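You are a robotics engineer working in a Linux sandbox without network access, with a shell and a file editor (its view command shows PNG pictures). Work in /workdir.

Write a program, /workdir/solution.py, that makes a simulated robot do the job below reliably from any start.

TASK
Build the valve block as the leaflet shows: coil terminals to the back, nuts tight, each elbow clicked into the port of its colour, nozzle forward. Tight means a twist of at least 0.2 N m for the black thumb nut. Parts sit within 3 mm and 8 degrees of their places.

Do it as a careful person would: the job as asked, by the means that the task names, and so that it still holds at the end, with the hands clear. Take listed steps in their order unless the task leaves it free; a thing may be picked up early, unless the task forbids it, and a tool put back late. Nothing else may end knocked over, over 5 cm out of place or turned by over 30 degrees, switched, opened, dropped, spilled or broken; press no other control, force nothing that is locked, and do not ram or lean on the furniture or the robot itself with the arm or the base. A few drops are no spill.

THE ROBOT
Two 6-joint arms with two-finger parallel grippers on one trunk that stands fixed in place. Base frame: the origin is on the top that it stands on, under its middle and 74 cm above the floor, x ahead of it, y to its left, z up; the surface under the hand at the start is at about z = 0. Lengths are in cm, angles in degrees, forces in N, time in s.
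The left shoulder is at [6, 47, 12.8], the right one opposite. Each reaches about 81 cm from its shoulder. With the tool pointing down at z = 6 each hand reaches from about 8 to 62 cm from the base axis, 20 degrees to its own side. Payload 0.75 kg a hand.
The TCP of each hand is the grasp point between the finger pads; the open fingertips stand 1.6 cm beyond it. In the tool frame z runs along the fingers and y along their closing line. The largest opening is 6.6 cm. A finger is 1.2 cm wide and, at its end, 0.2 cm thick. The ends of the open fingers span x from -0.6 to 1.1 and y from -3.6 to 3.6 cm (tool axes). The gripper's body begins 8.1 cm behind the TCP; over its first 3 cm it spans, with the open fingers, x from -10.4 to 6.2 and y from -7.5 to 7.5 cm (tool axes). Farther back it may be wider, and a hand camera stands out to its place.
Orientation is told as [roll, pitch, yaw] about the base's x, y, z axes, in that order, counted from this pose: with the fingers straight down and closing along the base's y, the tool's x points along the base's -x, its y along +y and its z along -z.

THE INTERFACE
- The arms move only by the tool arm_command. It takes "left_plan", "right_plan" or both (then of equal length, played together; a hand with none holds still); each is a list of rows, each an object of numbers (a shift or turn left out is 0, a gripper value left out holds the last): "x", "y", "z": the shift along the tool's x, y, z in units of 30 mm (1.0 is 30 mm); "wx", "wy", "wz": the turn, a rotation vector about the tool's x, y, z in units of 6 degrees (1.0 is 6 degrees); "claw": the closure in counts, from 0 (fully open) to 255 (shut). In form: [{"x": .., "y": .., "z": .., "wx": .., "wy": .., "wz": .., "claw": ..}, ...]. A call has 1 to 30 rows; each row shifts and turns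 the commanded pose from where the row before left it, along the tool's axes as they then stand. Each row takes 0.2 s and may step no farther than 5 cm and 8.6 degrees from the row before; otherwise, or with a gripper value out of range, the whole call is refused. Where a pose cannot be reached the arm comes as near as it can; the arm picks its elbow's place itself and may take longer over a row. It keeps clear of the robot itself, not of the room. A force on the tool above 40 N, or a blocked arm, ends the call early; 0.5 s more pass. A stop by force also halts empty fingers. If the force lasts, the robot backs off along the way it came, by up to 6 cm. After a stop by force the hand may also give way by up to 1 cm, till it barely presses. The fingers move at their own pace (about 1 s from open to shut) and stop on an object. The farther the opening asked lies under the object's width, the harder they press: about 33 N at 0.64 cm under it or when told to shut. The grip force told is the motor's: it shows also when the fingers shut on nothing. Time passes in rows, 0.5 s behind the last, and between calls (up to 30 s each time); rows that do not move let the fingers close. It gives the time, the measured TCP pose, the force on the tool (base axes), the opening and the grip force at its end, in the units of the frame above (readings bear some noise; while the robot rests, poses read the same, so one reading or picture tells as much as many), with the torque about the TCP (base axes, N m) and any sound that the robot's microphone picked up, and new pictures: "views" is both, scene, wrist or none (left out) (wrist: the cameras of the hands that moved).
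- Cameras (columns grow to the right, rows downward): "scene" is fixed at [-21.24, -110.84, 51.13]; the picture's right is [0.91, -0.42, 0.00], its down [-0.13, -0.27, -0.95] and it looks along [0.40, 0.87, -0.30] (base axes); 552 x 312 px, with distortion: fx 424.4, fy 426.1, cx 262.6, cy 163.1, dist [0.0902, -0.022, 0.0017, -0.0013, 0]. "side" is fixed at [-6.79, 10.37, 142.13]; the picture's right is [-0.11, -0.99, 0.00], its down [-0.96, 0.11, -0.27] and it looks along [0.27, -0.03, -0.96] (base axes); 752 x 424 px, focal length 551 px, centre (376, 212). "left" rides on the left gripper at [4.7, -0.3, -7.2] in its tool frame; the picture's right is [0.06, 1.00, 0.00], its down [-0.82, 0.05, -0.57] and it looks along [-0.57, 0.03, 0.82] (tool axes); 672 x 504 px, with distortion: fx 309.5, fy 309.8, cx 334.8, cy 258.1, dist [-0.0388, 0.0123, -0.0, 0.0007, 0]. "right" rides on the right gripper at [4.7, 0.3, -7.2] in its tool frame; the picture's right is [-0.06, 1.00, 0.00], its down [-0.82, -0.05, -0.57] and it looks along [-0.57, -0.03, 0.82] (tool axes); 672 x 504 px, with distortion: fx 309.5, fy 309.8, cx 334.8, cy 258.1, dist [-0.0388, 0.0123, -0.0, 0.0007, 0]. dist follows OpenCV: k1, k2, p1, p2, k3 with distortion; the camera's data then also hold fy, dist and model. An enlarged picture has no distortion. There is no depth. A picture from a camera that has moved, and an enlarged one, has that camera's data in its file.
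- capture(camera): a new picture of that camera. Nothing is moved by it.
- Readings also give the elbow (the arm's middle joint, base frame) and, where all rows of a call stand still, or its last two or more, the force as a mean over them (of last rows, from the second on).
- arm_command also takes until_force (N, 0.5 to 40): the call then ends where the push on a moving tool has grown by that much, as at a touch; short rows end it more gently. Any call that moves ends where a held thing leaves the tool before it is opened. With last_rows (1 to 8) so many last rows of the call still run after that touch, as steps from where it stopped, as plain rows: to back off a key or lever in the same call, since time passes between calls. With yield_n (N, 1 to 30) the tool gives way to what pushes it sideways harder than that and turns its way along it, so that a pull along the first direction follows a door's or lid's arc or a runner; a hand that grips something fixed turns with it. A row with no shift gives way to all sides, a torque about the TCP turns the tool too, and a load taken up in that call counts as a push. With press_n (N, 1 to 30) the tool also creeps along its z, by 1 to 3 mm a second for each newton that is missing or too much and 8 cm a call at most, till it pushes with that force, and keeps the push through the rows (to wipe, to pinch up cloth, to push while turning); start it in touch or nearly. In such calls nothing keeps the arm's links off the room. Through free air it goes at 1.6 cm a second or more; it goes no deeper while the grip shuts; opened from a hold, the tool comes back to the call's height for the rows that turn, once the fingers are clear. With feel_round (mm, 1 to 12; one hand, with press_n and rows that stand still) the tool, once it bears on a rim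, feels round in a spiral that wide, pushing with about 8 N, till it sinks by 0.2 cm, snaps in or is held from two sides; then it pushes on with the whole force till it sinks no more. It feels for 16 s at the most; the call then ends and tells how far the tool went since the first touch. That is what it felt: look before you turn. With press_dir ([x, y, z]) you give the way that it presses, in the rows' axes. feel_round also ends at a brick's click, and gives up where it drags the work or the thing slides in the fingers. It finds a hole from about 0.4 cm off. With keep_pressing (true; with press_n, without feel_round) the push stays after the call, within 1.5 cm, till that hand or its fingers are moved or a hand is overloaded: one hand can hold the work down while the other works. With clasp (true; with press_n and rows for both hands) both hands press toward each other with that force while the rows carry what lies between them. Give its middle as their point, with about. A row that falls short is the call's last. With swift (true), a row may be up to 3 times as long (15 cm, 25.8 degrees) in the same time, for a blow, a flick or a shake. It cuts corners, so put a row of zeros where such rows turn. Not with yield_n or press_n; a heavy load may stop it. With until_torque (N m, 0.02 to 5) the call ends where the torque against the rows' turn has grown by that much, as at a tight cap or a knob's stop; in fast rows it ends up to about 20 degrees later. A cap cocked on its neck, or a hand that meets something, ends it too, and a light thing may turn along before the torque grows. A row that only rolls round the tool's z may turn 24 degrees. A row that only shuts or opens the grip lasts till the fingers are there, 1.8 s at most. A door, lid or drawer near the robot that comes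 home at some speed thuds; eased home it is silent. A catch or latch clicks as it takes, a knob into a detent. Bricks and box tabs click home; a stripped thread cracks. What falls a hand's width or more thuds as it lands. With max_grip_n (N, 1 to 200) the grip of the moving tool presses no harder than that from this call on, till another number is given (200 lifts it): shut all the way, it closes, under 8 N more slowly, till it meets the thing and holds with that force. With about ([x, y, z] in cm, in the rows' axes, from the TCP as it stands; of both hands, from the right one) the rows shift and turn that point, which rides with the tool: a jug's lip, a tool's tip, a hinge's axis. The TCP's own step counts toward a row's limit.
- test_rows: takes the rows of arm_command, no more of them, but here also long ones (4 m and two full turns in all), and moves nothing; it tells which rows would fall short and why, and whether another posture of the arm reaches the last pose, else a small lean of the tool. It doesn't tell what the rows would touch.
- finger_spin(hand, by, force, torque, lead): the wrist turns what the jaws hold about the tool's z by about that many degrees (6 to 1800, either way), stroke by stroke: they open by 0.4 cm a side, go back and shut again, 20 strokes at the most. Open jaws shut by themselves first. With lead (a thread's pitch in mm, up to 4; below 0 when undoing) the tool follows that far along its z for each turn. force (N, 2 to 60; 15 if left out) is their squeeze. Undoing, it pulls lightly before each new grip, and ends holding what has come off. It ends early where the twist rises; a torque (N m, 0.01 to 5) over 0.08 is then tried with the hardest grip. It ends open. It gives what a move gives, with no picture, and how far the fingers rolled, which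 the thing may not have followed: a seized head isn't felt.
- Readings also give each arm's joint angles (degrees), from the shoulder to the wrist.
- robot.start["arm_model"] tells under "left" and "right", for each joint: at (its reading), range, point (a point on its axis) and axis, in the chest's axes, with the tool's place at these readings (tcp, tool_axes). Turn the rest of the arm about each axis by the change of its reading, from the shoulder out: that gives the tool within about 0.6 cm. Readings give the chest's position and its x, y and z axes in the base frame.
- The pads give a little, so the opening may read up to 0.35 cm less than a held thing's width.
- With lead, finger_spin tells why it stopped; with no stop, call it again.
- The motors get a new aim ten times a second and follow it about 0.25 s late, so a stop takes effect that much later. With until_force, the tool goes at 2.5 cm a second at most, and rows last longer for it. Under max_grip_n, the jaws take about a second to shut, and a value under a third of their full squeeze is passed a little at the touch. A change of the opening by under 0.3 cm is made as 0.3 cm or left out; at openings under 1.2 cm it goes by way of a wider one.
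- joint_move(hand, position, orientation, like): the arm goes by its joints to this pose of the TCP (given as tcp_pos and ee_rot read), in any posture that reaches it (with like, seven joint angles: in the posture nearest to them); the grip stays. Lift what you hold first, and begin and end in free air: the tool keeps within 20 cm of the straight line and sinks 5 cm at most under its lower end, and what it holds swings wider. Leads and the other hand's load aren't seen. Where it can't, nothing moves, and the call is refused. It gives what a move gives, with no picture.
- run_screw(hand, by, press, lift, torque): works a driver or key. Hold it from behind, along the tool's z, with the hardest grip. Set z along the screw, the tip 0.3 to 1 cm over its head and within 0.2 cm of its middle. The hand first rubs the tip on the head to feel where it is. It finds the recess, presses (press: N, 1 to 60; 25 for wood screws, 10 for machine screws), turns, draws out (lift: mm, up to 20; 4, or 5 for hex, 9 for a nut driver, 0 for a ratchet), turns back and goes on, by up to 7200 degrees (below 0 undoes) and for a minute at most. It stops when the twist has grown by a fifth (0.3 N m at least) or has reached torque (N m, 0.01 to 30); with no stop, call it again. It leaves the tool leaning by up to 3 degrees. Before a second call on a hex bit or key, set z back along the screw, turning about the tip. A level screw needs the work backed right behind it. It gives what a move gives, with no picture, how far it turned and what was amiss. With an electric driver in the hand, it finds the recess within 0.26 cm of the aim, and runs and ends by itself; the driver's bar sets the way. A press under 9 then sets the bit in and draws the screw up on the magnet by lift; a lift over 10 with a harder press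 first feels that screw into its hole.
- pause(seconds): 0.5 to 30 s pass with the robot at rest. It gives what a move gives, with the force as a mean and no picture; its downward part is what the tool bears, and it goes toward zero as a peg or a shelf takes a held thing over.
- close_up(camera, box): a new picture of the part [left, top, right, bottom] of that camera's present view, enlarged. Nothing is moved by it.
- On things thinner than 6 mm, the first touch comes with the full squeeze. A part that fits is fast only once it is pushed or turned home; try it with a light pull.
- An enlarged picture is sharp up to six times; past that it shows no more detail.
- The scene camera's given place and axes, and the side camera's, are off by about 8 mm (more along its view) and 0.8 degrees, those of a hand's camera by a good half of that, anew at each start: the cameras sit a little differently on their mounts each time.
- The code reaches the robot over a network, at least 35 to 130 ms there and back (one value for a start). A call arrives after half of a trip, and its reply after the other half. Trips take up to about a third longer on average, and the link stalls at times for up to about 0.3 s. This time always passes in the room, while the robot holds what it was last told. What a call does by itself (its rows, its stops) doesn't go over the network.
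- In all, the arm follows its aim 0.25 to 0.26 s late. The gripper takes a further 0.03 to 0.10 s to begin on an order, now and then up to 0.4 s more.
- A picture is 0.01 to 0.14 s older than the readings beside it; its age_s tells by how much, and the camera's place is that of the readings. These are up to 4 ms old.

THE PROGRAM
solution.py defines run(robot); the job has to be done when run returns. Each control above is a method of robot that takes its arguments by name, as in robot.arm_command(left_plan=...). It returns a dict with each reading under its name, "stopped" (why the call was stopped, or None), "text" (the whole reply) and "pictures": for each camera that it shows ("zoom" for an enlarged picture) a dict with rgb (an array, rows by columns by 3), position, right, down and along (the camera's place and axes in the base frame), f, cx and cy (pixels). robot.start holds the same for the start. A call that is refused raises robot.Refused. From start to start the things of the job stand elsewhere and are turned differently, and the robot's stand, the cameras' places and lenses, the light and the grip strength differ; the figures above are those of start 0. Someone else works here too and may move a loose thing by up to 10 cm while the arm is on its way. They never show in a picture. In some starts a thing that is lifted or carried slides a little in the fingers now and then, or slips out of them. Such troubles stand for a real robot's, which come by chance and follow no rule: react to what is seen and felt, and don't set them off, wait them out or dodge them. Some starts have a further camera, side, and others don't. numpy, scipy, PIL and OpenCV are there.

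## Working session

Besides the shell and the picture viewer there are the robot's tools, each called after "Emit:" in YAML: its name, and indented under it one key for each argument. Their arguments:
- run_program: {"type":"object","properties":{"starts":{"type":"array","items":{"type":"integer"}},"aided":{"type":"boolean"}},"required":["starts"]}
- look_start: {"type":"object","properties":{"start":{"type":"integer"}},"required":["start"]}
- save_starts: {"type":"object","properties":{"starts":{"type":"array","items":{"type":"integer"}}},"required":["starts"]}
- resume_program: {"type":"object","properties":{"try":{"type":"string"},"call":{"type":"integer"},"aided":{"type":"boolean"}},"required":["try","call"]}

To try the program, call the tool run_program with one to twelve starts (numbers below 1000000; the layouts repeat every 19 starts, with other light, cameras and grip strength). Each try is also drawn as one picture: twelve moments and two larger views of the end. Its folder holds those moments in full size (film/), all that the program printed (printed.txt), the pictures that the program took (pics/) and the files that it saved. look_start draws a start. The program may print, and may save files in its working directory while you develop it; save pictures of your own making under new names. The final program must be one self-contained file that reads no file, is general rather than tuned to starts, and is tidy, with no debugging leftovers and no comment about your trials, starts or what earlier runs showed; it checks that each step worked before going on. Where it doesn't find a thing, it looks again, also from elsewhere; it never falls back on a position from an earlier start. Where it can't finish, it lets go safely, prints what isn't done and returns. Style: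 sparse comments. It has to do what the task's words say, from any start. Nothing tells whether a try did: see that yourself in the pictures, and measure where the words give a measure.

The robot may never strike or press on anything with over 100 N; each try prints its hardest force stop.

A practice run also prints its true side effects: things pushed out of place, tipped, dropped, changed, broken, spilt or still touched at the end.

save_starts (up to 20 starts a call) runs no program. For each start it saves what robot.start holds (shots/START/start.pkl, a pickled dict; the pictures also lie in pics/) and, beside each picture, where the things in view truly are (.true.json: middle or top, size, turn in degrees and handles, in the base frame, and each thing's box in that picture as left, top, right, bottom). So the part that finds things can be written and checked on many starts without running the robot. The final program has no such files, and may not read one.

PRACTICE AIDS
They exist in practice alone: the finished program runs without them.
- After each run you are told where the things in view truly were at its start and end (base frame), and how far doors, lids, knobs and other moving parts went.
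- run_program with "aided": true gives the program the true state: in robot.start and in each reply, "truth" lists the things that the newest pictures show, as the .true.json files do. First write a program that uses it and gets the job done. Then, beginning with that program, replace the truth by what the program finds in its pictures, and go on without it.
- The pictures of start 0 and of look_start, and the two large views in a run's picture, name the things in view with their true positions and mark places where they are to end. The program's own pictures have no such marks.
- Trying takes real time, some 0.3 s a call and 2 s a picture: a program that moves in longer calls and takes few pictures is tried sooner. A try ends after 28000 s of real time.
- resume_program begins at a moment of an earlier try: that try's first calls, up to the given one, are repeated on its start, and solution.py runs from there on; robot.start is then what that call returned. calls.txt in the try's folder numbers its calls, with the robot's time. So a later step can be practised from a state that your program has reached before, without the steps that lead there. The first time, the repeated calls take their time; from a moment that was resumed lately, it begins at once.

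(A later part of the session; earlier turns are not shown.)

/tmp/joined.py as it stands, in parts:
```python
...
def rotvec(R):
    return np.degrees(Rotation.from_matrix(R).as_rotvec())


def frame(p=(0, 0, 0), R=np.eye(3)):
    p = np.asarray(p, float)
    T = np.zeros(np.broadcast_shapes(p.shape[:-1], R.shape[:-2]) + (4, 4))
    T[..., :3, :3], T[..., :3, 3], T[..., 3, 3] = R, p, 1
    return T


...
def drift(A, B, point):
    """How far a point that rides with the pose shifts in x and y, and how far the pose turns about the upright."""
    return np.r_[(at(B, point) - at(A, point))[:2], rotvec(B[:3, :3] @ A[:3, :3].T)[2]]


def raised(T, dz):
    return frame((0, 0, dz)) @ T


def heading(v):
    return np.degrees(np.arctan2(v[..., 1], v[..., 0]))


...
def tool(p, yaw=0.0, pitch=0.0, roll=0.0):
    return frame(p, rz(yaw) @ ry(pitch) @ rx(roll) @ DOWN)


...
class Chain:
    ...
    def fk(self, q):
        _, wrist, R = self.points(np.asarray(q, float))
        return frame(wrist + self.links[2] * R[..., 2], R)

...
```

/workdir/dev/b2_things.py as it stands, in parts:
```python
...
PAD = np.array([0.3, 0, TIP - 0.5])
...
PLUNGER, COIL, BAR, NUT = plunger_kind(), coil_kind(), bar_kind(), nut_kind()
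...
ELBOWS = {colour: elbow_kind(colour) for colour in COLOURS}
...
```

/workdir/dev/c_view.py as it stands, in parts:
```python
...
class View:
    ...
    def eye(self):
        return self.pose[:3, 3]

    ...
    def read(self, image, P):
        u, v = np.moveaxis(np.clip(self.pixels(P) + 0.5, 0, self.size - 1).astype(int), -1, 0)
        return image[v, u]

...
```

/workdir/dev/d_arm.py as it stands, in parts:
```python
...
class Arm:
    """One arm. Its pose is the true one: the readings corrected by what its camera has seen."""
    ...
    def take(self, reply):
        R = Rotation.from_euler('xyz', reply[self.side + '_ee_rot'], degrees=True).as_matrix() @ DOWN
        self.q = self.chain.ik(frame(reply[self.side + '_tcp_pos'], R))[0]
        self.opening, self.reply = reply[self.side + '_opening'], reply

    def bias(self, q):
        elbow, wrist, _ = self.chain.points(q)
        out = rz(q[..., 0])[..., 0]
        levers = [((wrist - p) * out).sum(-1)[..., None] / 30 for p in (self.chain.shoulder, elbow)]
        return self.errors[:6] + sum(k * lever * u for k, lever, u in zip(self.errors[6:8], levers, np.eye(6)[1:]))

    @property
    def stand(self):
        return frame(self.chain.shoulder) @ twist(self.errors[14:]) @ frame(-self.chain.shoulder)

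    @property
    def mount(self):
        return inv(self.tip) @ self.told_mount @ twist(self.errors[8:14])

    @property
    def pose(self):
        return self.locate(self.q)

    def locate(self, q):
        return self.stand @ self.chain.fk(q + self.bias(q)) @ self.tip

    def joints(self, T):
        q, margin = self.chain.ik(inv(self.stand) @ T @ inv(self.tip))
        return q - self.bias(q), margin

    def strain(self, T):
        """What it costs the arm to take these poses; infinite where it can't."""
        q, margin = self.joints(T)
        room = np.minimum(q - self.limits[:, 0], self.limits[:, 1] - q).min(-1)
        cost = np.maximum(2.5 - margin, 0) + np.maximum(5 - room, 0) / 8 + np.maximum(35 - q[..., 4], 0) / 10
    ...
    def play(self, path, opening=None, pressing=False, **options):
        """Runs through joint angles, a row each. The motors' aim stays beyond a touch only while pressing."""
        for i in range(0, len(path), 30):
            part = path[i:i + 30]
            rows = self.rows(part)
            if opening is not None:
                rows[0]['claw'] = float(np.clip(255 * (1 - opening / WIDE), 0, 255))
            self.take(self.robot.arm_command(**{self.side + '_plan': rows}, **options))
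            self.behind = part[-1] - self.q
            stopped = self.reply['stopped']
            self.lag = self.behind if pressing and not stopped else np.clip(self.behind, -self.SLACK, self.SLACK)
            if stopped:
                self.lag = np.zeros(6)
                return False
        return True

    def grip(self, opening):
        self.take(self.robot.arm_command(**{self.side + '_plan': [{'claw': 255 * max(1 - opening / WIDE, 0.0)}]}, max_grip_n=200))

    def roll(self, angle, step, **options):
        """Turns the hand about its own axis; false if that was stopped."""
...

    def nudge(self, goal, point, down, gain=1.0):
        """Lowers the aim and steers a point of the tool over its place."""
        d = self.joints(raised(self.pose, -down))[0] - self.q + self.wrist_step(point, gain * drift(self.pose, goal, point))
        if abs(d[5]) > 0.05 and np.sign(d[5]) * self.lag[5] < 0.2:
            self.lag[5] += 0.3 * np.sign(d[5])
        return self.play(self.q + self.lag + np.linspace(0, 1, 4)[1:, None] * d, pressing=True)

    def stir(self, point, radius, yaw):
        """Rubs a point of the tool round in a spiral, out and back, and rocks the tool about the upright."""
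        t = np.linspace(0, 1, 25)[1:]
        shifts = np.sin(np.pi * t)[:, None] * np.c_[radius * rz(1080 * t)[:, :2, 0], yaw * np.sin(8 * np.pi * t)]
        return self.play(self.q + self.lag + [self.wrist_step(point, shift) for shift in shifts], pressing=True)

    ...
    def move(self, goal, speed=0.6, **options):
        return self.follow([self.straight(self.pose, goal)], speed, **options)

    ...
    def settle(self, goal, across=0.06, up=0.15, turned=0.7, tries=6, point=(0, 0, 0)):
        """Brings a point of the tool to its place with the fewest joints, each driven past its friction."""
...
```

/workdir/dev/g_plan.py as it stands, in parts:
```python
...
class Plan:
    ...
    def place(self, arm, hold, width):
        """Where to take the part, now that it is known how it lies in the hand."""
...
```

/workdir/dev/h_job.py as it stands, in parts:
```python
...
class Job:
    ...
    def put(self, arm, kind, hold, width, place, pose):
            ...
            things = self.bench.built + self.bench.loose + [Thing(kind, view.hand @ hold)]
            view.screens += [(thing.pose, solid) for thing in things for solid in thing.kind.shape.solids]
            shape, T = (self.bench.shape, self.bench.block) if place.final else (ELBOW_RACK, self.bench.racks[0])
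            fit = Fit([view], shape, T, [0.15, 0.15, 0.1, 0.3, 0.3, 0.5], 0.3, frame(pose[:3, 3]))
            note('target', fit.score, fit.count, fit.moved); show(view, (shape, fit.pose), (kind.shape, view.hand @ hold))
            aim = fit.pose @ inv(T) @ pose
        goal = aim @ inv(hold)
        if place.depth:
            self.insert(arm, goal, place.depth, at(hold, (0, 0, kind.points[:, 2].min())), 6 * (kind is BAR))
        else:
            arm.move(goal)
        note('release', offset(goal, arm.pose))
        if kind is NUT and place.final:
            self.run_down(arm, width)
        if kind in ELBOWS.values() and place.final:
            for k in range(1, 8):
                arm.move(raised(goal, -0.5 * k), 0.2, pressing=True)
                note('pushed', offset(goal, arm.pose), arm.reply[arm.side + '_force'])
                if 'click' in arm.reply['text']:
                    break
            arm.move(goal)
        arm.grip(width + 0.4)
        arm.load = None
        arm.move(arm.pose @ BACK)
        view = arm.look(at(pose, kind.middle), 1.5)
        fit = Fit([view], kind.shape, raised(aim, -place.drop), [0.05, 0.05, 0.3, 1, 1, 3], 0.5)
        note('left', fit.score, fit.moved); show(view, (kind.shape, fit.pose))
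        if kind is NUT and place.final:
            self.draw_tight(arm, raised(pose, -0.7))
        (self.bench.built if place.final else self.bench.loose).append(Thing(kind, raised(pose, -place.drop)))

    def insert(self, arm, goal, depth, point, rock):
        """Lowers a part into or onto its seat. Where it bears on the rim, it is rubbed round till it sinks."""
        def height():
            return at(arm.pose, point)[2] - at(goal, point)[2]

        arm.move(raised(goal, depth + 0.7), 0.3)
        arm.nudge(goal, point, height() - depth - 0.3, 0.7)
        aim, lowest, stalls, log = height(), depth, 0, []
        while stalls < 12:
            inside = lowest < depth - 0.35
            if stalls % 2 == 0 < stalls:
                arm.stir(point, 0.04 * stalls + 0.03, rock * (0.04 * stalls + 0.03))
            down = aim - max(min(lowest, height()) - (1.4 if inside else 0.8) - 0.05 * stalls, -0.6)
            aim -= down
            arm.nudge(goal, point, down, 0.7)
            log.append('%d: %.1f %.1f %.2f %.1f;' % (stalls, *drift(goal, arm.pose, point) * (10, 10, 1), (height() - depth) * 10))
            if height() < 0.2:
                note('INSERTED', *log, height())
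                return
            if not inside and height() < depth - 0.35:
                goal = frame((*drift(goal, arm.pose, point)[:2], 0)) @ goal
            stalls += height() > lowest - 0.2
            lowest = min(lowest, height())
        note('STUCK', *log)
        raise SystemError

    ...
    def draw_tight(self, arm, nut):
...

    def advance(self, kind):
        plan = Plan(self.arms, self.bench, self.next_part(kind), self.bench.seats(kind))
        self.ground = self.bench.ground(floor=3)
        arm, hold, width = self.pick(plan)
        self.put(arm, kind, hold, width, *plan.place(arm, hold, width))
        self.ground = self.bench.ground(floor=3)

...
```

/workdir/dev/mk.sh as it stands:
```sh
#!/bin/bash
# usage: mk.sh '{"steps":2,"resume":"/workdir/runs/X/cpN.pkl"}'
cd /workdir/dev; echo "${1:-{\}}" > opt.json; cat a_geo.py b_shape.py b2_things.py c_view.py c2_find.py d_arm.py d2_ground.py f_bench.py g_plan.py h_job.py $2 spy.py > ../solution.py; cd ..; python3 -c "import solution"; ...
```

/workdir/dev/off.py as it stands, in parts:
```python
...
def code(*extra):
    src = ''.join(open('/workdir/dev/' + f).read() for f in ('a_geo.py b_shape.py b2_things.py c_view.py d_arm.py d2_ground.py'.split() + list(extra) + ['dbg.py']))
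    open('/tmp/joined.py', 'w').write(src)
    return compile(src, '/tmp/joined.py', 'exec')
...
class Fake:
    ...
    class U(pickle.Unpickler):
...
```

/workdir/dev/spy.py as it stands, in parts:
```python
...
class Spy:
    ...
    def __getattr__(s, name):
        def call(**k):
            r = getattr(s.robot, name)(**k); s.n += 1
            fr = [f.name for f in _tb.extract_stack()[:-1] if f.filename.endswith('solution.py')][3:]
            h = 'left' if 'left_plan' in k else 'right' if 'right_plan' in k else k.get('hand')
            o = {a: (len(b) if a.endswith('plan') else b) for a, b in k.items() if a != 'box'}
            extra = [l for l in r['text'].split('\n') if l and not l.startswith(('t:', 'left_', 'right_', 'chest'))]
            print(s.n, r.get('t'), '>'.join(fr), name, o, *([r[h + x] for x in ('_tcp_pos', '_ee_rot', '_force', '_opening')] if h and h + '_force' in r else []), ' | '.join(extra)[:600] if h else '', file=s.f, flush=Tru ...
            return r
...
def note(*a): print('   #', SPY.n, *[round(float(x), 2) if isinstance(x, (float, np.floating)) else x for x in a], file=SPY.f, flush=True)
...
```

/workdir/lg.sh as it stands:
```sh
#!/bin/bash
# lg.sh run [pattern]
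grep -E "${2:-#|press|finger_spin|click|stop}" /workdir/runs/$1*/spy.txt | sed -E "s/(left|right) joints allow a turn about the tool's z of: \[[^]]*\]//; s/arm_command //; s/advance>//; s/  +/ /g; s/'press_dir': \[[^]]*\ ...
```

View /workdir/runs/029_start1/film.png

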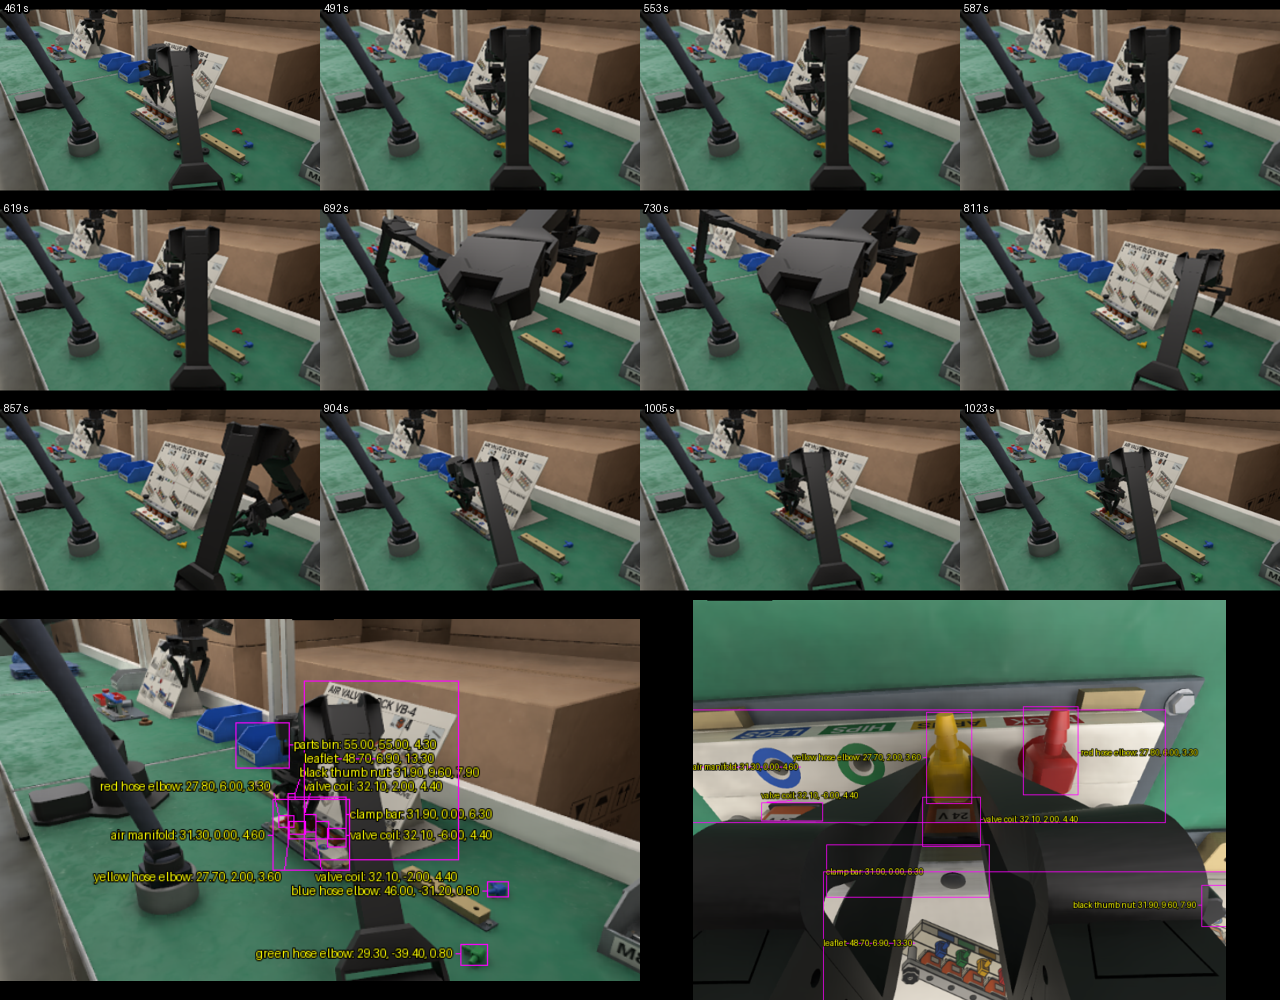

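```bash
cd /workdir; sed -i "s/if l and not l.startswith(('t:', 'left_', 'right_', 'chest'))/if l and not l.startswith(('t:', 'left_', 'right_', 'chest', 'stops so')) and 'joints allow' not in l/" dev/spy.py; grep -E "^(42[4-9]|43[0-3]|51[6-9]|52[0-7]) " runs/029*/spy.txt | sed -E "s/(left|right) joints allow a turn about the tool's z of: \[[^]]*\]//; s/arm_command //" | cut -c1-420; grep -c -i -E "click|sound" runs/029*/spy.txt
cd dev; cat > t19.py <<'E'
from off import *
exec(code('c2_find.py'))
class R: start=pickle.load(open('/workdir/shots/1/start.pkl','rb'))
arms={s:Arm(R,s) for s in ('left','right')}
L=[json.loads(l) for l in open(glob.glob('/workdir/runs/%s*'%sys.argv[1])[0]+'/forces.txt')]
def tau(arm,q,F,M):
    T=arm.chain.fk(q);Ts=arm.chain.fk(q+.01*np.eye(6))
    J=np.array([np.r_[(U-T)[:3,3]/100,np.radians(rotvec(U[:3,:3]@T[:3,:3].T))] for U in Ts])/np.radians(.01)
    return -J@np.r_[F,M]
for i,(s,q,b,F,M,ld) in enumerate(L):
    if i>=int(sys.argv[2]): print(i,s[0],np.array(b),tau(arms[s],np.array(q),F,M))
E
python3 t19.py 029 105 | head -75
```

```text
424 716.2 advance>put>insert>nudge>play>play {'left_plan': 3} [32.07, 10.12, 10.13] [1.0, -1.1, -23.2] [0.2, -1.3, 1.4] 2.64 
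425 721.6 advance>put>insert>stir>play>play {'left_plan': 24} [32.11, 10.18, 9.95] [1.2, -1.1, -23.3] [0.8, -0.3, 1.4] 2.64 
426 722.8 advance>put>insert>nudge>play>play {'left_plan': 3} [32.11, 10.14, 9.93] [1.1, -1.1, -23.3] [-0.4, 0.6, 1.3] 2.64 
427 730.3 advance>put>run_down>roll {'left_plan': 17, 'until_torque': 0.1, 'max_grip_n': 10} [32.12, 10.12, 9.64] [-1.3, 0.6, 134.9] [1.5, -1.1, 3.2] 2.67 
428 731.1 advance>put>run_down>play>play {'left_plan': 1} [31.8, 10.07, 10.12] [-0.3, -4.2, 134.1] [-0.2, 2.0, -7.7] 2.7 
429 733.1 advance>put>run_down>grip {'left_plan': 1, 'max_grip_n': 200} [32.01, 10.09, 9.99] [-0.4, -4.1, 134.2] [1.1, -2.9, 0.5] 3.78 
430 736.4 advance>put>run_down>roll {'left_plan': 14} [31.94, 10.08, 10.36] [3.0, -3.3, 88.3] [0.9, -0.6, -0.9] 3.78 
431 737.4 advance>put>run_down>grip {'left_plan': 1, 'max_grip_n': 200} [32.14, 10.1, 10.37] [2.6, -3.3, 88.9] [1.7, -0.1, 0.4] 2.64 
432 745.8 advance>put>run_down>roll {'left_plan': 27, 'until_torque': 0.1, 'max_grip_n': 10} [32.21, 9.94, 10.51] [-3.6, -1.3, -158.9] [0.5, -1.6, 1.3] 0.0  | stopped in row 22 (left hand): the held thing left the tool; the commanded pose is now the measured one
433 746.9 advance>put>grip {'left_plan': 1, 'max_grip_n': 200} [32.15, 10.07, 10.54] [-4.0, -1.3, -158.9] [-0.7, 0.5, 0.0] 3.01 
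516 894.8 advance>put>insert>move>follow>follow>play>play {'right_plan': 3} [29.09, 6.11, 7.37] [0.0, -11.5, -0.6] [1.0, 4.4, 1.0] 1.49 
517 896.0 advance>put>insert>nudge>play>play {'right_plan': 3} [29.08, 6.06, 6.73] [-0.1, -11.4, -0.7] [1.3, 3.7, 1.3] 1.49 
518 897.1 advance>put>insert>nudge>play>play {'right_plan': 3} [28.97, 6.09, 6.27] [0.3, -10.8, -0.8] [0.2, 1.8, 5.9] 1.49 
519 898.3 advance>put>insert>nudge>play>play {'right_plan': 3} [28.94, 6.02, 5.84] [0.2, -10.8, -0.8] [-0.4, 2.8, 0.7] 1.49 
520 899.4 advance>put>insert>nudge>play>play {'right_plan': 3} [28.94, 6.08, 5.24] [0.4, -10.8, -0.9] [-1.0, -1.3, 6.4] 1.49 
521 900.8 advance>put>move>follow>follow>play>play {'right_plan': 4} [28.93, 6.1, 5.23] [0.1, -11.2, -0.3] [-2.5, -6.8, 11.9] 1.49 
522 902.4 advance>put>move>follow>follow>play>play {'right_plan': 5} [28.94, 6.11, 5.22] [0.0, -11.1, -0.4] [-3.7, -4.2, 18.1] 1.49 
523 904.1 advance>put>move>follow>follow>play>play {'right_plan': 6} [28.94, 6.11, 5.22] [0.2, -11.2, -0.3] [-3.6, -5.1, 21.5] 1.49 
524 906.1 advance>put>move>follow>follow>play>play {'right_plan': 7} [28.94, 6.1, 5.2] [0.5, -11.3, -0.3] [-5.0, -6.9, 25.4] 1.49 
525 908.4 advance>put>move>follow>follow>play>play {'right_plan': 8} [28.92, 6.04, 5.11] [0.8, -11.7, -0.5] [-8.2, -17.9, 26.0] 1.49  | heard: snap
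526 910.8 advance>put>move>follow>follow>play>play {'right_plan': 9} [28.93, 6.05, 5.11] [0.8, -11.7, -0.6] [-6.6, -12.6, 35.1] 1.49 
527 913.4 advance>put>move>follow>follow>play>play {'right_plan': 10} [28.92, 6.04, 5.11] [1.1, -11.9, -0.7] [-1.2, -3.7, -2.8] 1.49  | stops so far: 1, the hardest at 43 N | stopped in row 10 (right hand): the force on the tool passed its limit at 43 N (the readings are from after the stop); the commanded pose is now the measured one
0
105 r [-0.221  0.426  0.393 -0.051 -0.188 -0.54 ] [-0.009  0.514  0.101 -0.176 -0.354 -0.064]
106 r [-0.107  0.47   0.271 -0.239 -0.1   -0.168] [ 0.08   0.895  0.667 -0.362 -0.219 -0.075]
107 r [ 0.078  1.14   0.245 -0.575 -0.789 -0.62 ] [ 0.732  3.166  0.918 -0.35  -1.219 -0.051]
108 r [-0.386 -0.757 -0.442 -0.227  0.14   0.059] [-0.05  -0.789 -0.266  0.181  0.362  0.066]
109 r [ 0.35  -0.826 -0.341 -0.017 -0.095 -0.766] [ 0.017 -0.557 -0.275 -0.082  0.066 -0.059]
110 r [ 0.44  -0.339  0.209 -0.308 -0.104  0.135] [ 0.179  0.296  1.66  -0.004  0.919 -0.09 ]
111 r [ 0.254  0.907  0.076 -0.097  0.189  0.617] [0.03  0.518 0.575 0.027 0.088 0.05 ]
112 r [-0.311  0.494  0.414  0.253 -0.339  0.161] [-0.231  0.501  0.241 -0.054 -0.1    0.081]
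113 r [ 0.303 -0.566 -0.662  0.035  0.243 -0.137] [-0.213 -1.17  -0.654 -0.099  0.128 -0.041]
114 r [-0.294 -0.007  0.785  0.767 -0.46  -0.134] [ 0.032  0.69   0.715 -0.029  0.293 -0.059]
115 r [ 0.273 -1.463  0.7    0.035 -0.263  0.372] [-0.013  0.239  2.145  0.041  1.864  0.032]
116 r [ 0.23  -0.618 -0.044  0.143  0.021  0.333] [ 0.339 -0.218  1.478  0.117  1.541  0.058]
117 r [ 0.111 -0.217  0.649  0.171 -0.515  0.304] [-0.491  0.735  1.752 -0.115  1.232  0.063]
118 r [ 0.083 -0.157  0.118  0.143 -0.05   0.314] [-0.03   0.269  1.884 -0.015  1.572  0.043]
119 r [ 0.097  0.326  0.012  0.114 -0.109  0.397] [-0.107  0.695  0.821 -0.032  0.339  0.075]
120 r [ 0.097  0.395  0.167  0.117 -0.311  0.462] [-0.178  1.02   0.984 -0.059  0.293  0.077]
121 r [ 0.057  0.357  0.097  0.216 -0.184 -0.003] [ 0.481 -0.596 -0.809  0.226 -0.409 -0.012]
122 r [ 0.057  0.357  0.097  0.223 -0.144 -0.528] [ 0.296  0.209 -0.558  0.184 -0.574  0.037]
123 r [ 0.058  0.37   0.094  0.228 -0.104 -0.552] [-0.097 -0.333 -0.7   -0.009 -0.437 -0.043]
124 r [ 0.162  0.29   0.306 -0.015 -0.447 -0.491] [-0.127 -0.321 -0.77  -0.036 -0.517  0.008]
125 r [ 0.158  0.267  0.347 -0.005 -0.509 -0.647] [ 0.296  0.016 -0.373  0.075 -0.326 -0.012]
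126 r [ 0.108  0.286  0.329  0.131 -0.586 -0.776] [-0.19  -1.169 -1.666 -0.195 -0.917 -0.083]
127 r [ 0.088  0.324  0.066  0.132 -0.349 -0.506] [-0.38  -0.47  -0.686 -0.173 -0.356 -0.043]
128 r [ 0.131  0.35   0.192  0.112 -0.619 -0.025] [-0.187 -0.955 -1.56  -0.1   -0.923 -0.012]
129 r [ 0.138  0.379  0.121  0.123 -0.592  0.405] [-0.257  0.898  0.895 -0.022  0.266  0.058]
130 r [ 0.229  0.352 -0.021 -0.092 -0.189  0.435] [-0.108  0.037 -0.191 -0.035 -0.156 -0.032]
131 r [ 0.214  0.279  0.133 -0.019 -0.285  0.469] [ 0.096 -0.609 -0.792  0.064 -0.397  0.038]
132 r [ 0.214  0.279  0.133  0.018 -0.218  0.521] [ 0.611 -0.525 -0.624  0.231 -0.297 -0.031]
133 r [ 0.23   0.308  0.004 -0.033 -0.253  0.444] [-0.07  -1.327 -1.648 -0.124 -0.795  0.046]
134 r [ 0.19   0.321  0.135  0.033 -0.549  0.388] [ 0.093 -1.114 -2.093  0.014 -1.333  0.038]
135 r [ 0.202  0.308  0.102 -0.018 -0.515  0.398] [-0.441  0.183 -0.055 -0.115 -0.239  0.007]
```

```bash
cd /workdir; tail -6 runs/029*/moves.txt; grep -E "^(567|568|569|570|571|572) " runs/029*/calls.txt | cut -c1-1500; head -c 600 runs/029*/calls.txt
```

```text
["right", [32.451, 17.968, 90.228, 2.484, 86.95, 12.953], [0.3, -0.55, -0.341, -0.017, -0.095, -0.35], [34.731, 12.003, 105.72, -0.465, 62.269, 5.443], [0.047, -0.122, 0.316, -0.06, -0.504, -0.153], [34.591, 11.793, 105.911, -0.357, 62.123, 4.958], 1, false, []]
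["right", [34.582, 11.786, 105.927, -0.38, 62.145, 4.951], [0.3, -0.339, 0.209, -0.2, -0.104, 0.135], [34.757, 13.126, 106.862, -0.513, 60.129, 5.481], [0.029, 0.229, 0.148, -0.022, -0.334, 0.089], [34.803, 12.769, 107.186, -0.617, 59.69, 5.214], 1, false, [0.6]]
["right", [34.803, 12.769, 107.186, -0.617, 59.69, 5.214], [0.254, 0.55, 0.076, -0.097, 0.189, 0.35], [34.753, 14.775, 108.171, -0.516, 57.17, 5.483], [-0.008, 0.344, 0.15, 0.017, -0.416, 0.044], [34.764, 14.831, 108.157, -0.57, 57.259, 5.672], 1, false, [0.3]]
["right", [34.759, 14.969, 108.128, -0.558, 57.25, 5.761], [-0.3, 0.494, 0.4, 0.2, -0.25, 0.161], [34.762, 12.126, 105.748, -0.551, 62.477, 5.75], [0.001, -0.442, -0.435, 0.001, 0.878, -0.002], [34.759, 12.142, 106.01, -0.386, 62.483, 5.537], 1, true, [0.6]]
["right", [34.742, 12.162, 105.992, -0.423, 62.475, 5.56], [0.3, -0.55, -0.4, 0.035, 0.243, -0.137], [65.085, 41.528, 55.322, -0.329, 83.242, 65.133], [-0.002, 0.44, 2.7, 0.0, -3.14, -0.007], [65.079, 42.085, 54.937, -1.114, 83.452, 64.917], 3, true, []]
["right", [65.09, 42.079, 55.012, -1.195, 83.458, 64.93], [-0.294, -0.007, 0.4, 0.2, -0.25, -0.134], [65.814, 41.146, 57.433, -2.213, 80.816, 66.273], [0.122, -0.148, 0.392, -0.173, -0.434, 0.23], [65.841, 42.059, 57.133, -2.448, 80.829, 66.251], 1, true, [0.3]]
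567 970.3 s close_up
568 970.5 s test_rows
569 976.5 s arm_command
570 976.6 s close_up
571 976.7 s capture
572 978.4 s arm_command
1 1.4 s arm_command
2 3.2 s arm_command
3 7.0 s arm_command
4 8.7 s arm_command
5 8.8 s capture
6 11.4 s arm_command
7 11.5 s capture
8 14.1 s arm_command
9 14.2 s capture
10 17.0 s arm_command
11 17.0 s capture
12 19.5 s arm_command
13 19.5 s capture
14 22.0 s arm_command
15 22.0 s capture
16 25.5 s arm_command
17 28.6 s arm_command
18 28.7 s capture
19 31.3 s arm_command
20 31.4 s capture
21 34.0 s arm_command
22 34.1 s capture
23 36.9 s arm_command
24 36.9 s capture
25 39.4 s arm_command
26 39.4 s capture
27 41.9 s arm_command
28 41.9 s capture
29 50.2 s arm_command
30 54.6 s arm_command
31
```

```bash
cd /workdir/dev; python3 t19.py 029 80 | head -18
```

```text
80 r [-0.268  0.484  0.074  0.105 -0.102 -0.242] [-0.225  0.739  0.481 -0.028 -0.056  0.035]
81 r [-0.219  0.265 -0.628 -0.057  0.07  -0.519] [-0.497 -0.294 -1.062 -0.24  -0.489 -0.042]
82 r [-0.114 -0.615 -0.102 -0.183 -0.299  0.179] [ 0.001 -0.658 -0.012 -0.039  0.196 -0.054]
83 r [ 0.174 -0.675 -0.51   0.006  0.19  -0.116] [ 0.161 -0.893 -0.62   0.002 -0.007 -0.061]
84 r [-0.372  0.025  0.392  0.49  -0.364  0.525] [ 0.188  0.165 -0.383  0.071 -0.535  0.077]
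85 r [-0.336 -0.631  0.856  0.65  -0.408  0.324] [-0.514  0.747  1.166 -0.003  0.839  0.047]
86 r [-0.274 -0.569  0.352  0.396 -0.128  0.193] [-0.173  0.89   1.141  0.13   0.701  0.033]
87 r [-0.149 -0.194  0.851 -0.067 -0.687  0.643] [-0.317  3.383  2.089  0.157  0.292  0.036]
88 r [-0.166 -0.118  0.276 -0.031 -0.184  0.1  ] [-0.914  0.538  0.734 -0.185  0.484  0.068]
89 r [-0.166  0.017  0.777 -0.101 -0.645  0.286] [-0.263  3.378  1.442  0.046 -0.416  0.059]
90 r [ 0.229  0.907  0.952 -0.093 -0.891 -0.023] [ 0.28   6.114  1.855  0.26  -1.506 -0.02 ]
91 r [-0.347  0.896  1.927  0.216 -1.98   0.787] [-1.033  9.641  4.039  0.206 -1.212  0.103]
92 r [-0.354  1.373  1.975 -0.175 -2.258  0.966] [-0.764 11.396  4.775  0.264 -1.461  0.11 ]
93 r [-0.348  1.969  1.758 -0.189 -2.315  1.038] [-1.204 13.448  5.473  0.27  -1.822  0.223]
94 r [-0.449  2.769  0.983  0.125 -1.99   0.685] [-0.302 13.205  3.305  0.405 -3.766  0.089]
95 r [-0.446  2.973  1.56   0.5   -2.777  0.733] [-0.696 18.397  6.965  0.787 -3.004  0.214]
96 r [-0.298  0.689 -0.601  0.164  0.439  0.002] [ 0.01  -0.942 -2.131 -0.004 -1.589 -0.024]
97 r [ 0.208 -1.173 -0.449  0.205  0.265 -0.525] [ 0.701 -0.738 -0.007  0.229  0.437 -0.089]
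```

```bash
cd /workdir/dev; python3 - <<'E'
s=open('h_job.py').read()
a=s.index("        if kind is NUT and place.final:\n            self.run_down"); b=s.index("        arm.grip(width + 0.4)")
s=s[:a]+'''        if kind is NUT and place.final:
            self.tighten(arm, aim[:2, 3])
        if kind in ELBOWS.values() and place.final:
            self.click(arm)
        if place.depth:
            arm.push(2)
'''+s[b:]
s=s.replace("""        if kind is NUT and place.final:
            self.draw_tight(arm, raised(pose, -0.7))
""","")
a=s.index("        arm.move(raised(goal, depth + 0.7), 0.3)"); b=s.index('    def advance(')
s=s[:a]+'''        arm.settle(raised(goal, height()), 0.3, 0.5, 1.5, 1, point)
        arm.move(raised(goal, depth + 0.7), 0.3)
        idle = np.clip(arm.force[2], -1, 4)
        arm.nudge(goal, point, height() - depth - 0.3)
        inside, stalls, log = False, 0, []
        for _ in range(30):
            start, push = height(), (12 if inside else 6) + stalls / 3
            arm.nudge(goal, point, np.clip((push + idle - arm.force[2]) * arm.give, -0.3, height() + 0.5))
            log.append('%d: %.1f %.1f %.2f %.1f F%.0f;' % (stalls, *drift(goal, arm.pose, point) * (10, 10, 1), (height() - depth) * 10, arm.force[2] - idle))
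            if height() < 0.2 + slack * (arm.force[2] - idle > 8):
                note('INSERTED', *log, height())
                return
            if not inside and height() < depth - 0.35:
                inside, goal = True, frame((*drift(goal, arm.pose, point)[:2], 0)) @ goal
            if arm.force[2] - idle > 0.6 * push and height() > start - 0.2:
                stalls += 1
                if stalls > 6:
                    break
                arm.stir(point, 0.06 * stalls + 0.04, rock * (0.06 * stalls + 0.04))
        note('STUCK', *log)
        raise SystemError

    def click(self, arm):
        for force in 14, 20, 25, 29, 32, 34, 35:
            arm.push(force)
            note('push', force, arm.force, arm.pose[:3, 3])
            if 'snap' in arm.reply['text'] or 'click' in arm.reply['text']:
                return
        raise SystemError

    def tighten(self, arm, stud):
        """Runs a nut down with a light grip, stroke by stroke, and draws it tight with the hardest one."""
        def centre(pad, across):
            goal = tool((*stud, 8.35), heading(-arm.pose[:, 0])) @ frame((-pad, 0, -PAD[2]))
            arm.settle(goal, across, across, 2, 4, PAD)

        def regrip(angle, pad):
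            arm.push(0)
            arm.grip(4)
            centre(0, 0.4)
            arm.roll(angle - arm.q[5], 23)
            centre(pad, 0.2)
            arm.grip(0)

        idle, (first, last) = [], arm.limits[5]
        for stroke in range(16):
            start = arm.q[5]
            free = arm.roll(last - arm.q[5], 12, until_torque=0.1, max_grip_n=10)
            note('stroke', arm.q[5] - start, arm.torque, arm.opening, arm.pose[:3, 3] - (*stud, 8.35))
            if free:
                idle.append(arm.torque)
            elif idle:
                regrip(0, PAD[0])
                start = arm.q[5]
                arm.roll(70, 1.2, until_torque=0.28, about=PAD.tolist())
                note('tight', arm.q[5] - start, arm.torque, arm.opening, arm.reply['stopped'])
                if 'torque' in (arm.reply['stopped'] or '') or arm.torque - np.median(idle) > 0.23:
                    return
            regrip(first, 0)
        raise SystemError

'''+s[b:]
s=s.replace("def insert(self, arm, goal, depth, point, rock):","def insert(self, arm, goal, depth, point, rock, slack):")
s=s.replace("6 * (kind is BAR))","6 * (kind is BAR), 0.2 * (kind in ELBOWS.values()))")
open('h_job.py','w').write(s)
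s=open('d_arm.py').read()
s=s.replace("""        self.opening, self.reply = reply[self.side + '_opening'], reply
""","""        self.opening, self.reply = reply[self.side + '_opening'], reply
        self.force, self.torque = np.array(reply[self.side + '_force']), reply[self.side + '_moment'][2]
""")
s=s.replace("""    def nudge(self, goal, point, down, gain=1.0):""",'''    @property
    def levers(self):
        """How far the tool shifts for a degree of each joint."""
        return (self.chain.fk(self.q + 0.01 * np.eye(6)) - self.chain.fk(self.q))[:, :3, 3] / 0.01

    @property
    def give(self):
        """How far the aim has to go down for a newton more."""
        return 0.3 * np.sum(self.levers[:, 2] ** 2 / self.STIFFNESS)

    def push(self, force):
        """Sets the motors' aim so that the tool presses down with this force, and hardly sideways."""
        d = np.degrees(self.levers / 100) @ ((self.force - (0, 0, force)) * (0.5, 0.5, 0.9)) / self.STIFFNESS
        return self.play(self.q + self.lag + np.linspace(0, 1, 4)[1:, None] * d, pressing=True)

    def nudge(self, goal, point, down):''')
s=s.replace("gain * drift(self.pose, goal, point))","0.7 * drift(self.pose, goal, point))")
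s=s.replace("    DOUBT =","    STIFFNESS = np.array([5, 5, 3, 1, 1, 1])  # N m a degree\n    DOUBT =")
open('d_arm.py','w').write(s)
E
./mk.sh '{"steps":30,"resume":"/workdir/runs/026_start1/cp302.pkl"}'
```

```text
(no output)
```

Emit:
resume_program:
  try: "026_start1"
  call: 302

```text
start 1: the program crashed; ended at 618 s after 70 calls; force stops 0; side effects: vb nut0 is still touched; picture: runs/030_start1/film.png
truly, at the start (base frame, cm): valve plunger middle [26.5, 33.8, 1.4], turned -108.0 degrees; valve coil middle [25.3, 18.4, 1.4], turned -55.0 degrees; valve plunger middle [30.5, 39.3, 1.4], turned 126.0 degrees; valve coil middle [31.3, 15.9, 1.4], turned -78.0 degrees; valve plunger middle [15.7, 8.2, 1.4], turned 39.0 degrees; valve coil middle [23.6, 27.7, 1.4], turned 110.0 degrees; valve plunger middle [21.3, 22.9, 1.4], turned 137.0 degrees; valve coil middle [12.1, 33.2, 1.4], turned 133.0 degrees; clamp bar middle [21.4, -1.9, 0.5], turned -97.0 degrees; red hose elbow middle [50.0, -24.5, 0.8], turned -163.0 degrees; yellow hose elbow middle [28.2, -18.5, 0.8], turned 64.0 degrees; green hose elbow middle [29.3, -39.4, 0.8], turned 141.0 degrees; blue hose elbow middle [46.0, -31.2, 0.8], turned 111.0 degrees; black thumb nut middle [31.2, -26.2, 0.8], turned -132.0 degrees; black thumb nut middle [23.0, -22.1, 0.8], turned -179.0 degrees; air manifold middle [31.4, 0.0, 4.6], turned -90.0 degrees
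truly, at the end (base frame, cm): valve coil middle [32.2, -6.0, 4.4], turned -92.0 degrees; valve coil middle [32.2, 2.0, 4.4], turned -91.0 degrees; valve coil middle [32.2, -2.1, 4.4], turned -90.0 degrees; valve coil middle [32.2, 6.0, 4.4], turned -91.0 degrees; clamp bar middle [32.0, 0.0, 6.3], turned -90.0 degrees; red hose elbow middle [50.0, -24.5, 0.8], turned -163.0 degrees; yellow hose elbow middle [28.2, -18.5, 0.8], turned 64.0 degrees; green hose elbow middle [29.3, -39.4, 0.8], turned 141.0 degrees; blue hose elbow middle [46.0, -31.2, 0.8], turned 111.0 degrees; black thumb nut middle [31.9, -9.6, 7.4], turned 138.0 degrees; black thumb nut middle [23.0, -22.1, 0.8], turned -179.0 degrees; air manifold middle [31.4, 0.0, 4.6], turned -90.0 degrees; leaflet middle [48.7, 6.9, 13.3], turned -94.0 degrees; air fitting middle [48.2, 52.2, 1.2], turned -94.0 degrees; parts bin middle [55.0, 55.0, 4.3], turned -92.0 degrees
Traceback (most recent call last):
  File "solution.py", line 1476, in run
    try: _run(Spy(robot))
         ~~~~^^^^^^^^^^^^
  File "solution.py", line 1418, in run
    job.build()
    ~~~~~~~~~^^
  File "solution.py", line 1405, in build
    self.advance(kind)
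    ~~~~~~~~~~~~^^^^^^
  File "solution.py", line 1390, in advance
    self.put(arm, kind, hold, width, *plan.place(arm, hold, width))
    ~~~~~~~~^^^^^^^^^^^^^^^^^^^^^^^^^^^^^^^^^^^^^^^^^^^^^^^^^^^^^^^
  File "solution.py", line 1307, in put
    self.tighten(arm, aim[:2, 3])
    ~~~~~~~~~~~~^^^^^^^^^^^^^^^^^
  File "solution.py", line 1379, in tighten
    arm.roll(70, 1.2, until_torque=0.28, about=PAD.tolist())
    ~~~~~~~~^^^^^^^^^^^^^^^^^^^^^^^^^^^^^^^^^^^^^^^^^^^^^^^^
  File "solution.py", line 735, in roll
    self.take(self.robot.arm_command(**{self.side + '_plan': [{'wz': float(angle / n / 6)}] * n}, **options))
              ~~~~~~~~~~~~~~~~~~~~~~^^^^^^^^^^^^^^^^^^^^^^^^^^^^^^^^^^^^^^^^^^^^^^^^^^^^^^^^^^^^^^^^^^^^^^^^
  File "solution.py", line 1431, in call
    r = getattr(s.robot, name)(**k); s.n += 1
Refused: the rows must be a list of 1 to 30 entries
```

```bash
cd /workdir; ./lg.sh 030 '# [0-9]+ (=|INS|STU|push|tight|stroke|pick|TROU|left)|heard|stopped' 230
```

```text
 # 302 === checkpoint nut
 # 308 pick right cost 1.22 tilt 0.17
 # 327 INSERTED 0: 0.2 0.7 0.11 4.0 F2; 0: 0.1 0.4 0.00 1.7 F2; 0: -0.3 -0.3 0.00 -1.3 F1; 0: 0.4 0.3 -0.00 -2.4 F6; 1: 0.2 0.2 -0.01 -7.3 F2; 1: -0.6 0.3 -0.01 -11.3 F10; -0.13
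 # 328 stroke 180.58 0.1 2.67 [ 0.01 -0.13 0.9 ]
 # 333 stroke 338.82 0.07 2.64 [ 0.1 -0.01 0.91]
 # 338 stroke 338.56 0.07 2.64 [0.08 0.06 0.83]
 # 345 stroke 338.61 0.07 2.64 [ 0.06 -0.01 0.86]
 # 350 stroke 338.23 0.06 2.64 [0.06 0.13 0.85]
 # 356 stroke 338.57 0.08 2.64 [-0.02 -0.12 1.08]
 # 361 stroke 338.62 0.1 2.64 [ 0.01 -0.06 1.1 ]
366 612.4 put>tighten>roll {'right_plan': 29, 'until_torque': 0.1, 'max_grip_n': 10} [31.89, -9.6, 9.46] [0.4, 0.4, 147.2] [0.4, 1.8, 1.1] 2.67 stopped in row 8 (right hand): the torque grew by the amount asked; the commanded pose
 # 366 stroke 78.03 -0.16 2.67 [-0.08 -0.05 1.24]
```

```bash
cd /workdir/dev; sed -i 's/(\*stud, 8.35)/(*stud, 7.85)/g; s/arm.roll(70, 1.2,/arm.roll(55, 1.9,/' h_job.py; ./mk.sh '{"steps":30,"resume":"/workdir/runs/026_start1/cp302.pkl"}'
```

```text
(no output)
```

Emit:
resume_program:
  try: "026_start1"
  call: 302

```text
start 1: the program ran to its end; ended at 1248 s after 480 calls; force stops 0; side effects: none; picture: runs/031_start1/film.png
truly, at the start (base frame, cm): valve plunger middle [26.5, 33.8, 1.4], turned -108.0 degrees; valve coil middle [25.3, 18.4, 1.4], turned -55.0 degrees; valve plunger middle [30.5, 39.3, 1.4], turned 126.0 degrees; valve coil middle [31.3, 15.9, 1.4], turned -78.0 degrees; valve plunger middle [15.7, 8.2, 1.4], turned 39.0 degrees; valve coil middle [23.6, 27.7, 1.4], turned 110.0 degrees; valve plunger middle [21.3, 22.9, 1.4], turned 137.0 degrees; valve coil middle [12.1, 33.2, 1.4], turned 133.0 degrees; clamp bar middle [21.4, -1.9, 0.5], turned -97.0 degrees; red hose elbow middle [50.0, -24.5, 0.8], turned -163.0 degrees; yellow hose elbow middle [28.2, -18.5, 0.8], turned 64.0 degrees; green hose elbow middle [29.3, -39.4, 0.8],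 turned 141.0 degrees; blue hose elbow middle [46.0, -31.2, 0.8], turned 111.0 degrees; black thumb nut middle [31.2, -26.2, 0.8], turned -132.0 degrees; black thumb nut middle [23.0, -22.1, 0.8], turned -179.0 degrees; air manifold middle [31.4, 0.0, 4.6], turned -90.0 degrees
truly, at the end (base frame, cm): valve coil middle [32.1, -6.0, 4.4], turned -92.0 degrees; valve coil middle [32.1, 2.0, 4.4], turned -92.0 degrees; valve coil middle [32.1, -2.1, 4.4], turned -90.0 degrees; valve coil middle [32.1, 6.0, 4.4], turned -91.0 degrees; clamp bar middle [31.9, 0.0, 6.2], turned -90.0 degrees; red hose elbow middle [27.8, 6.0, 3.3], turned -90.0 degrees; yellow hose elbow middle [27.8, 2.0, 3.3], turned -90.0 degrees; green hose elbow middle [27.8, -2.0, 3.3], turned -90.0 degrees; blue hose elbow middle [27.8, -6.0, 3.3], turned -90.0 degrees; black thumb nut middle [31.9, -9.6, 7.4], turned 109.0 degrees; black thumb nut middle [31.9, 9.6, 7.5], turned -117.0 degrees; air fitting middle [48.2, 52.2, 1.2], turned -94.0 degrees; hex bolt middle [51.5, -51.7, 0.9], turned -89.0 degrees; hex bolt middle [56.0, -51.6, 0.9], turned -89.0 degrees; parts bin middle [55.0, -55.0, 4.3], turned -88.0 degrees; parts bin middle [55.0, 55.0, 4.3], turned -92.0 degrees
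```

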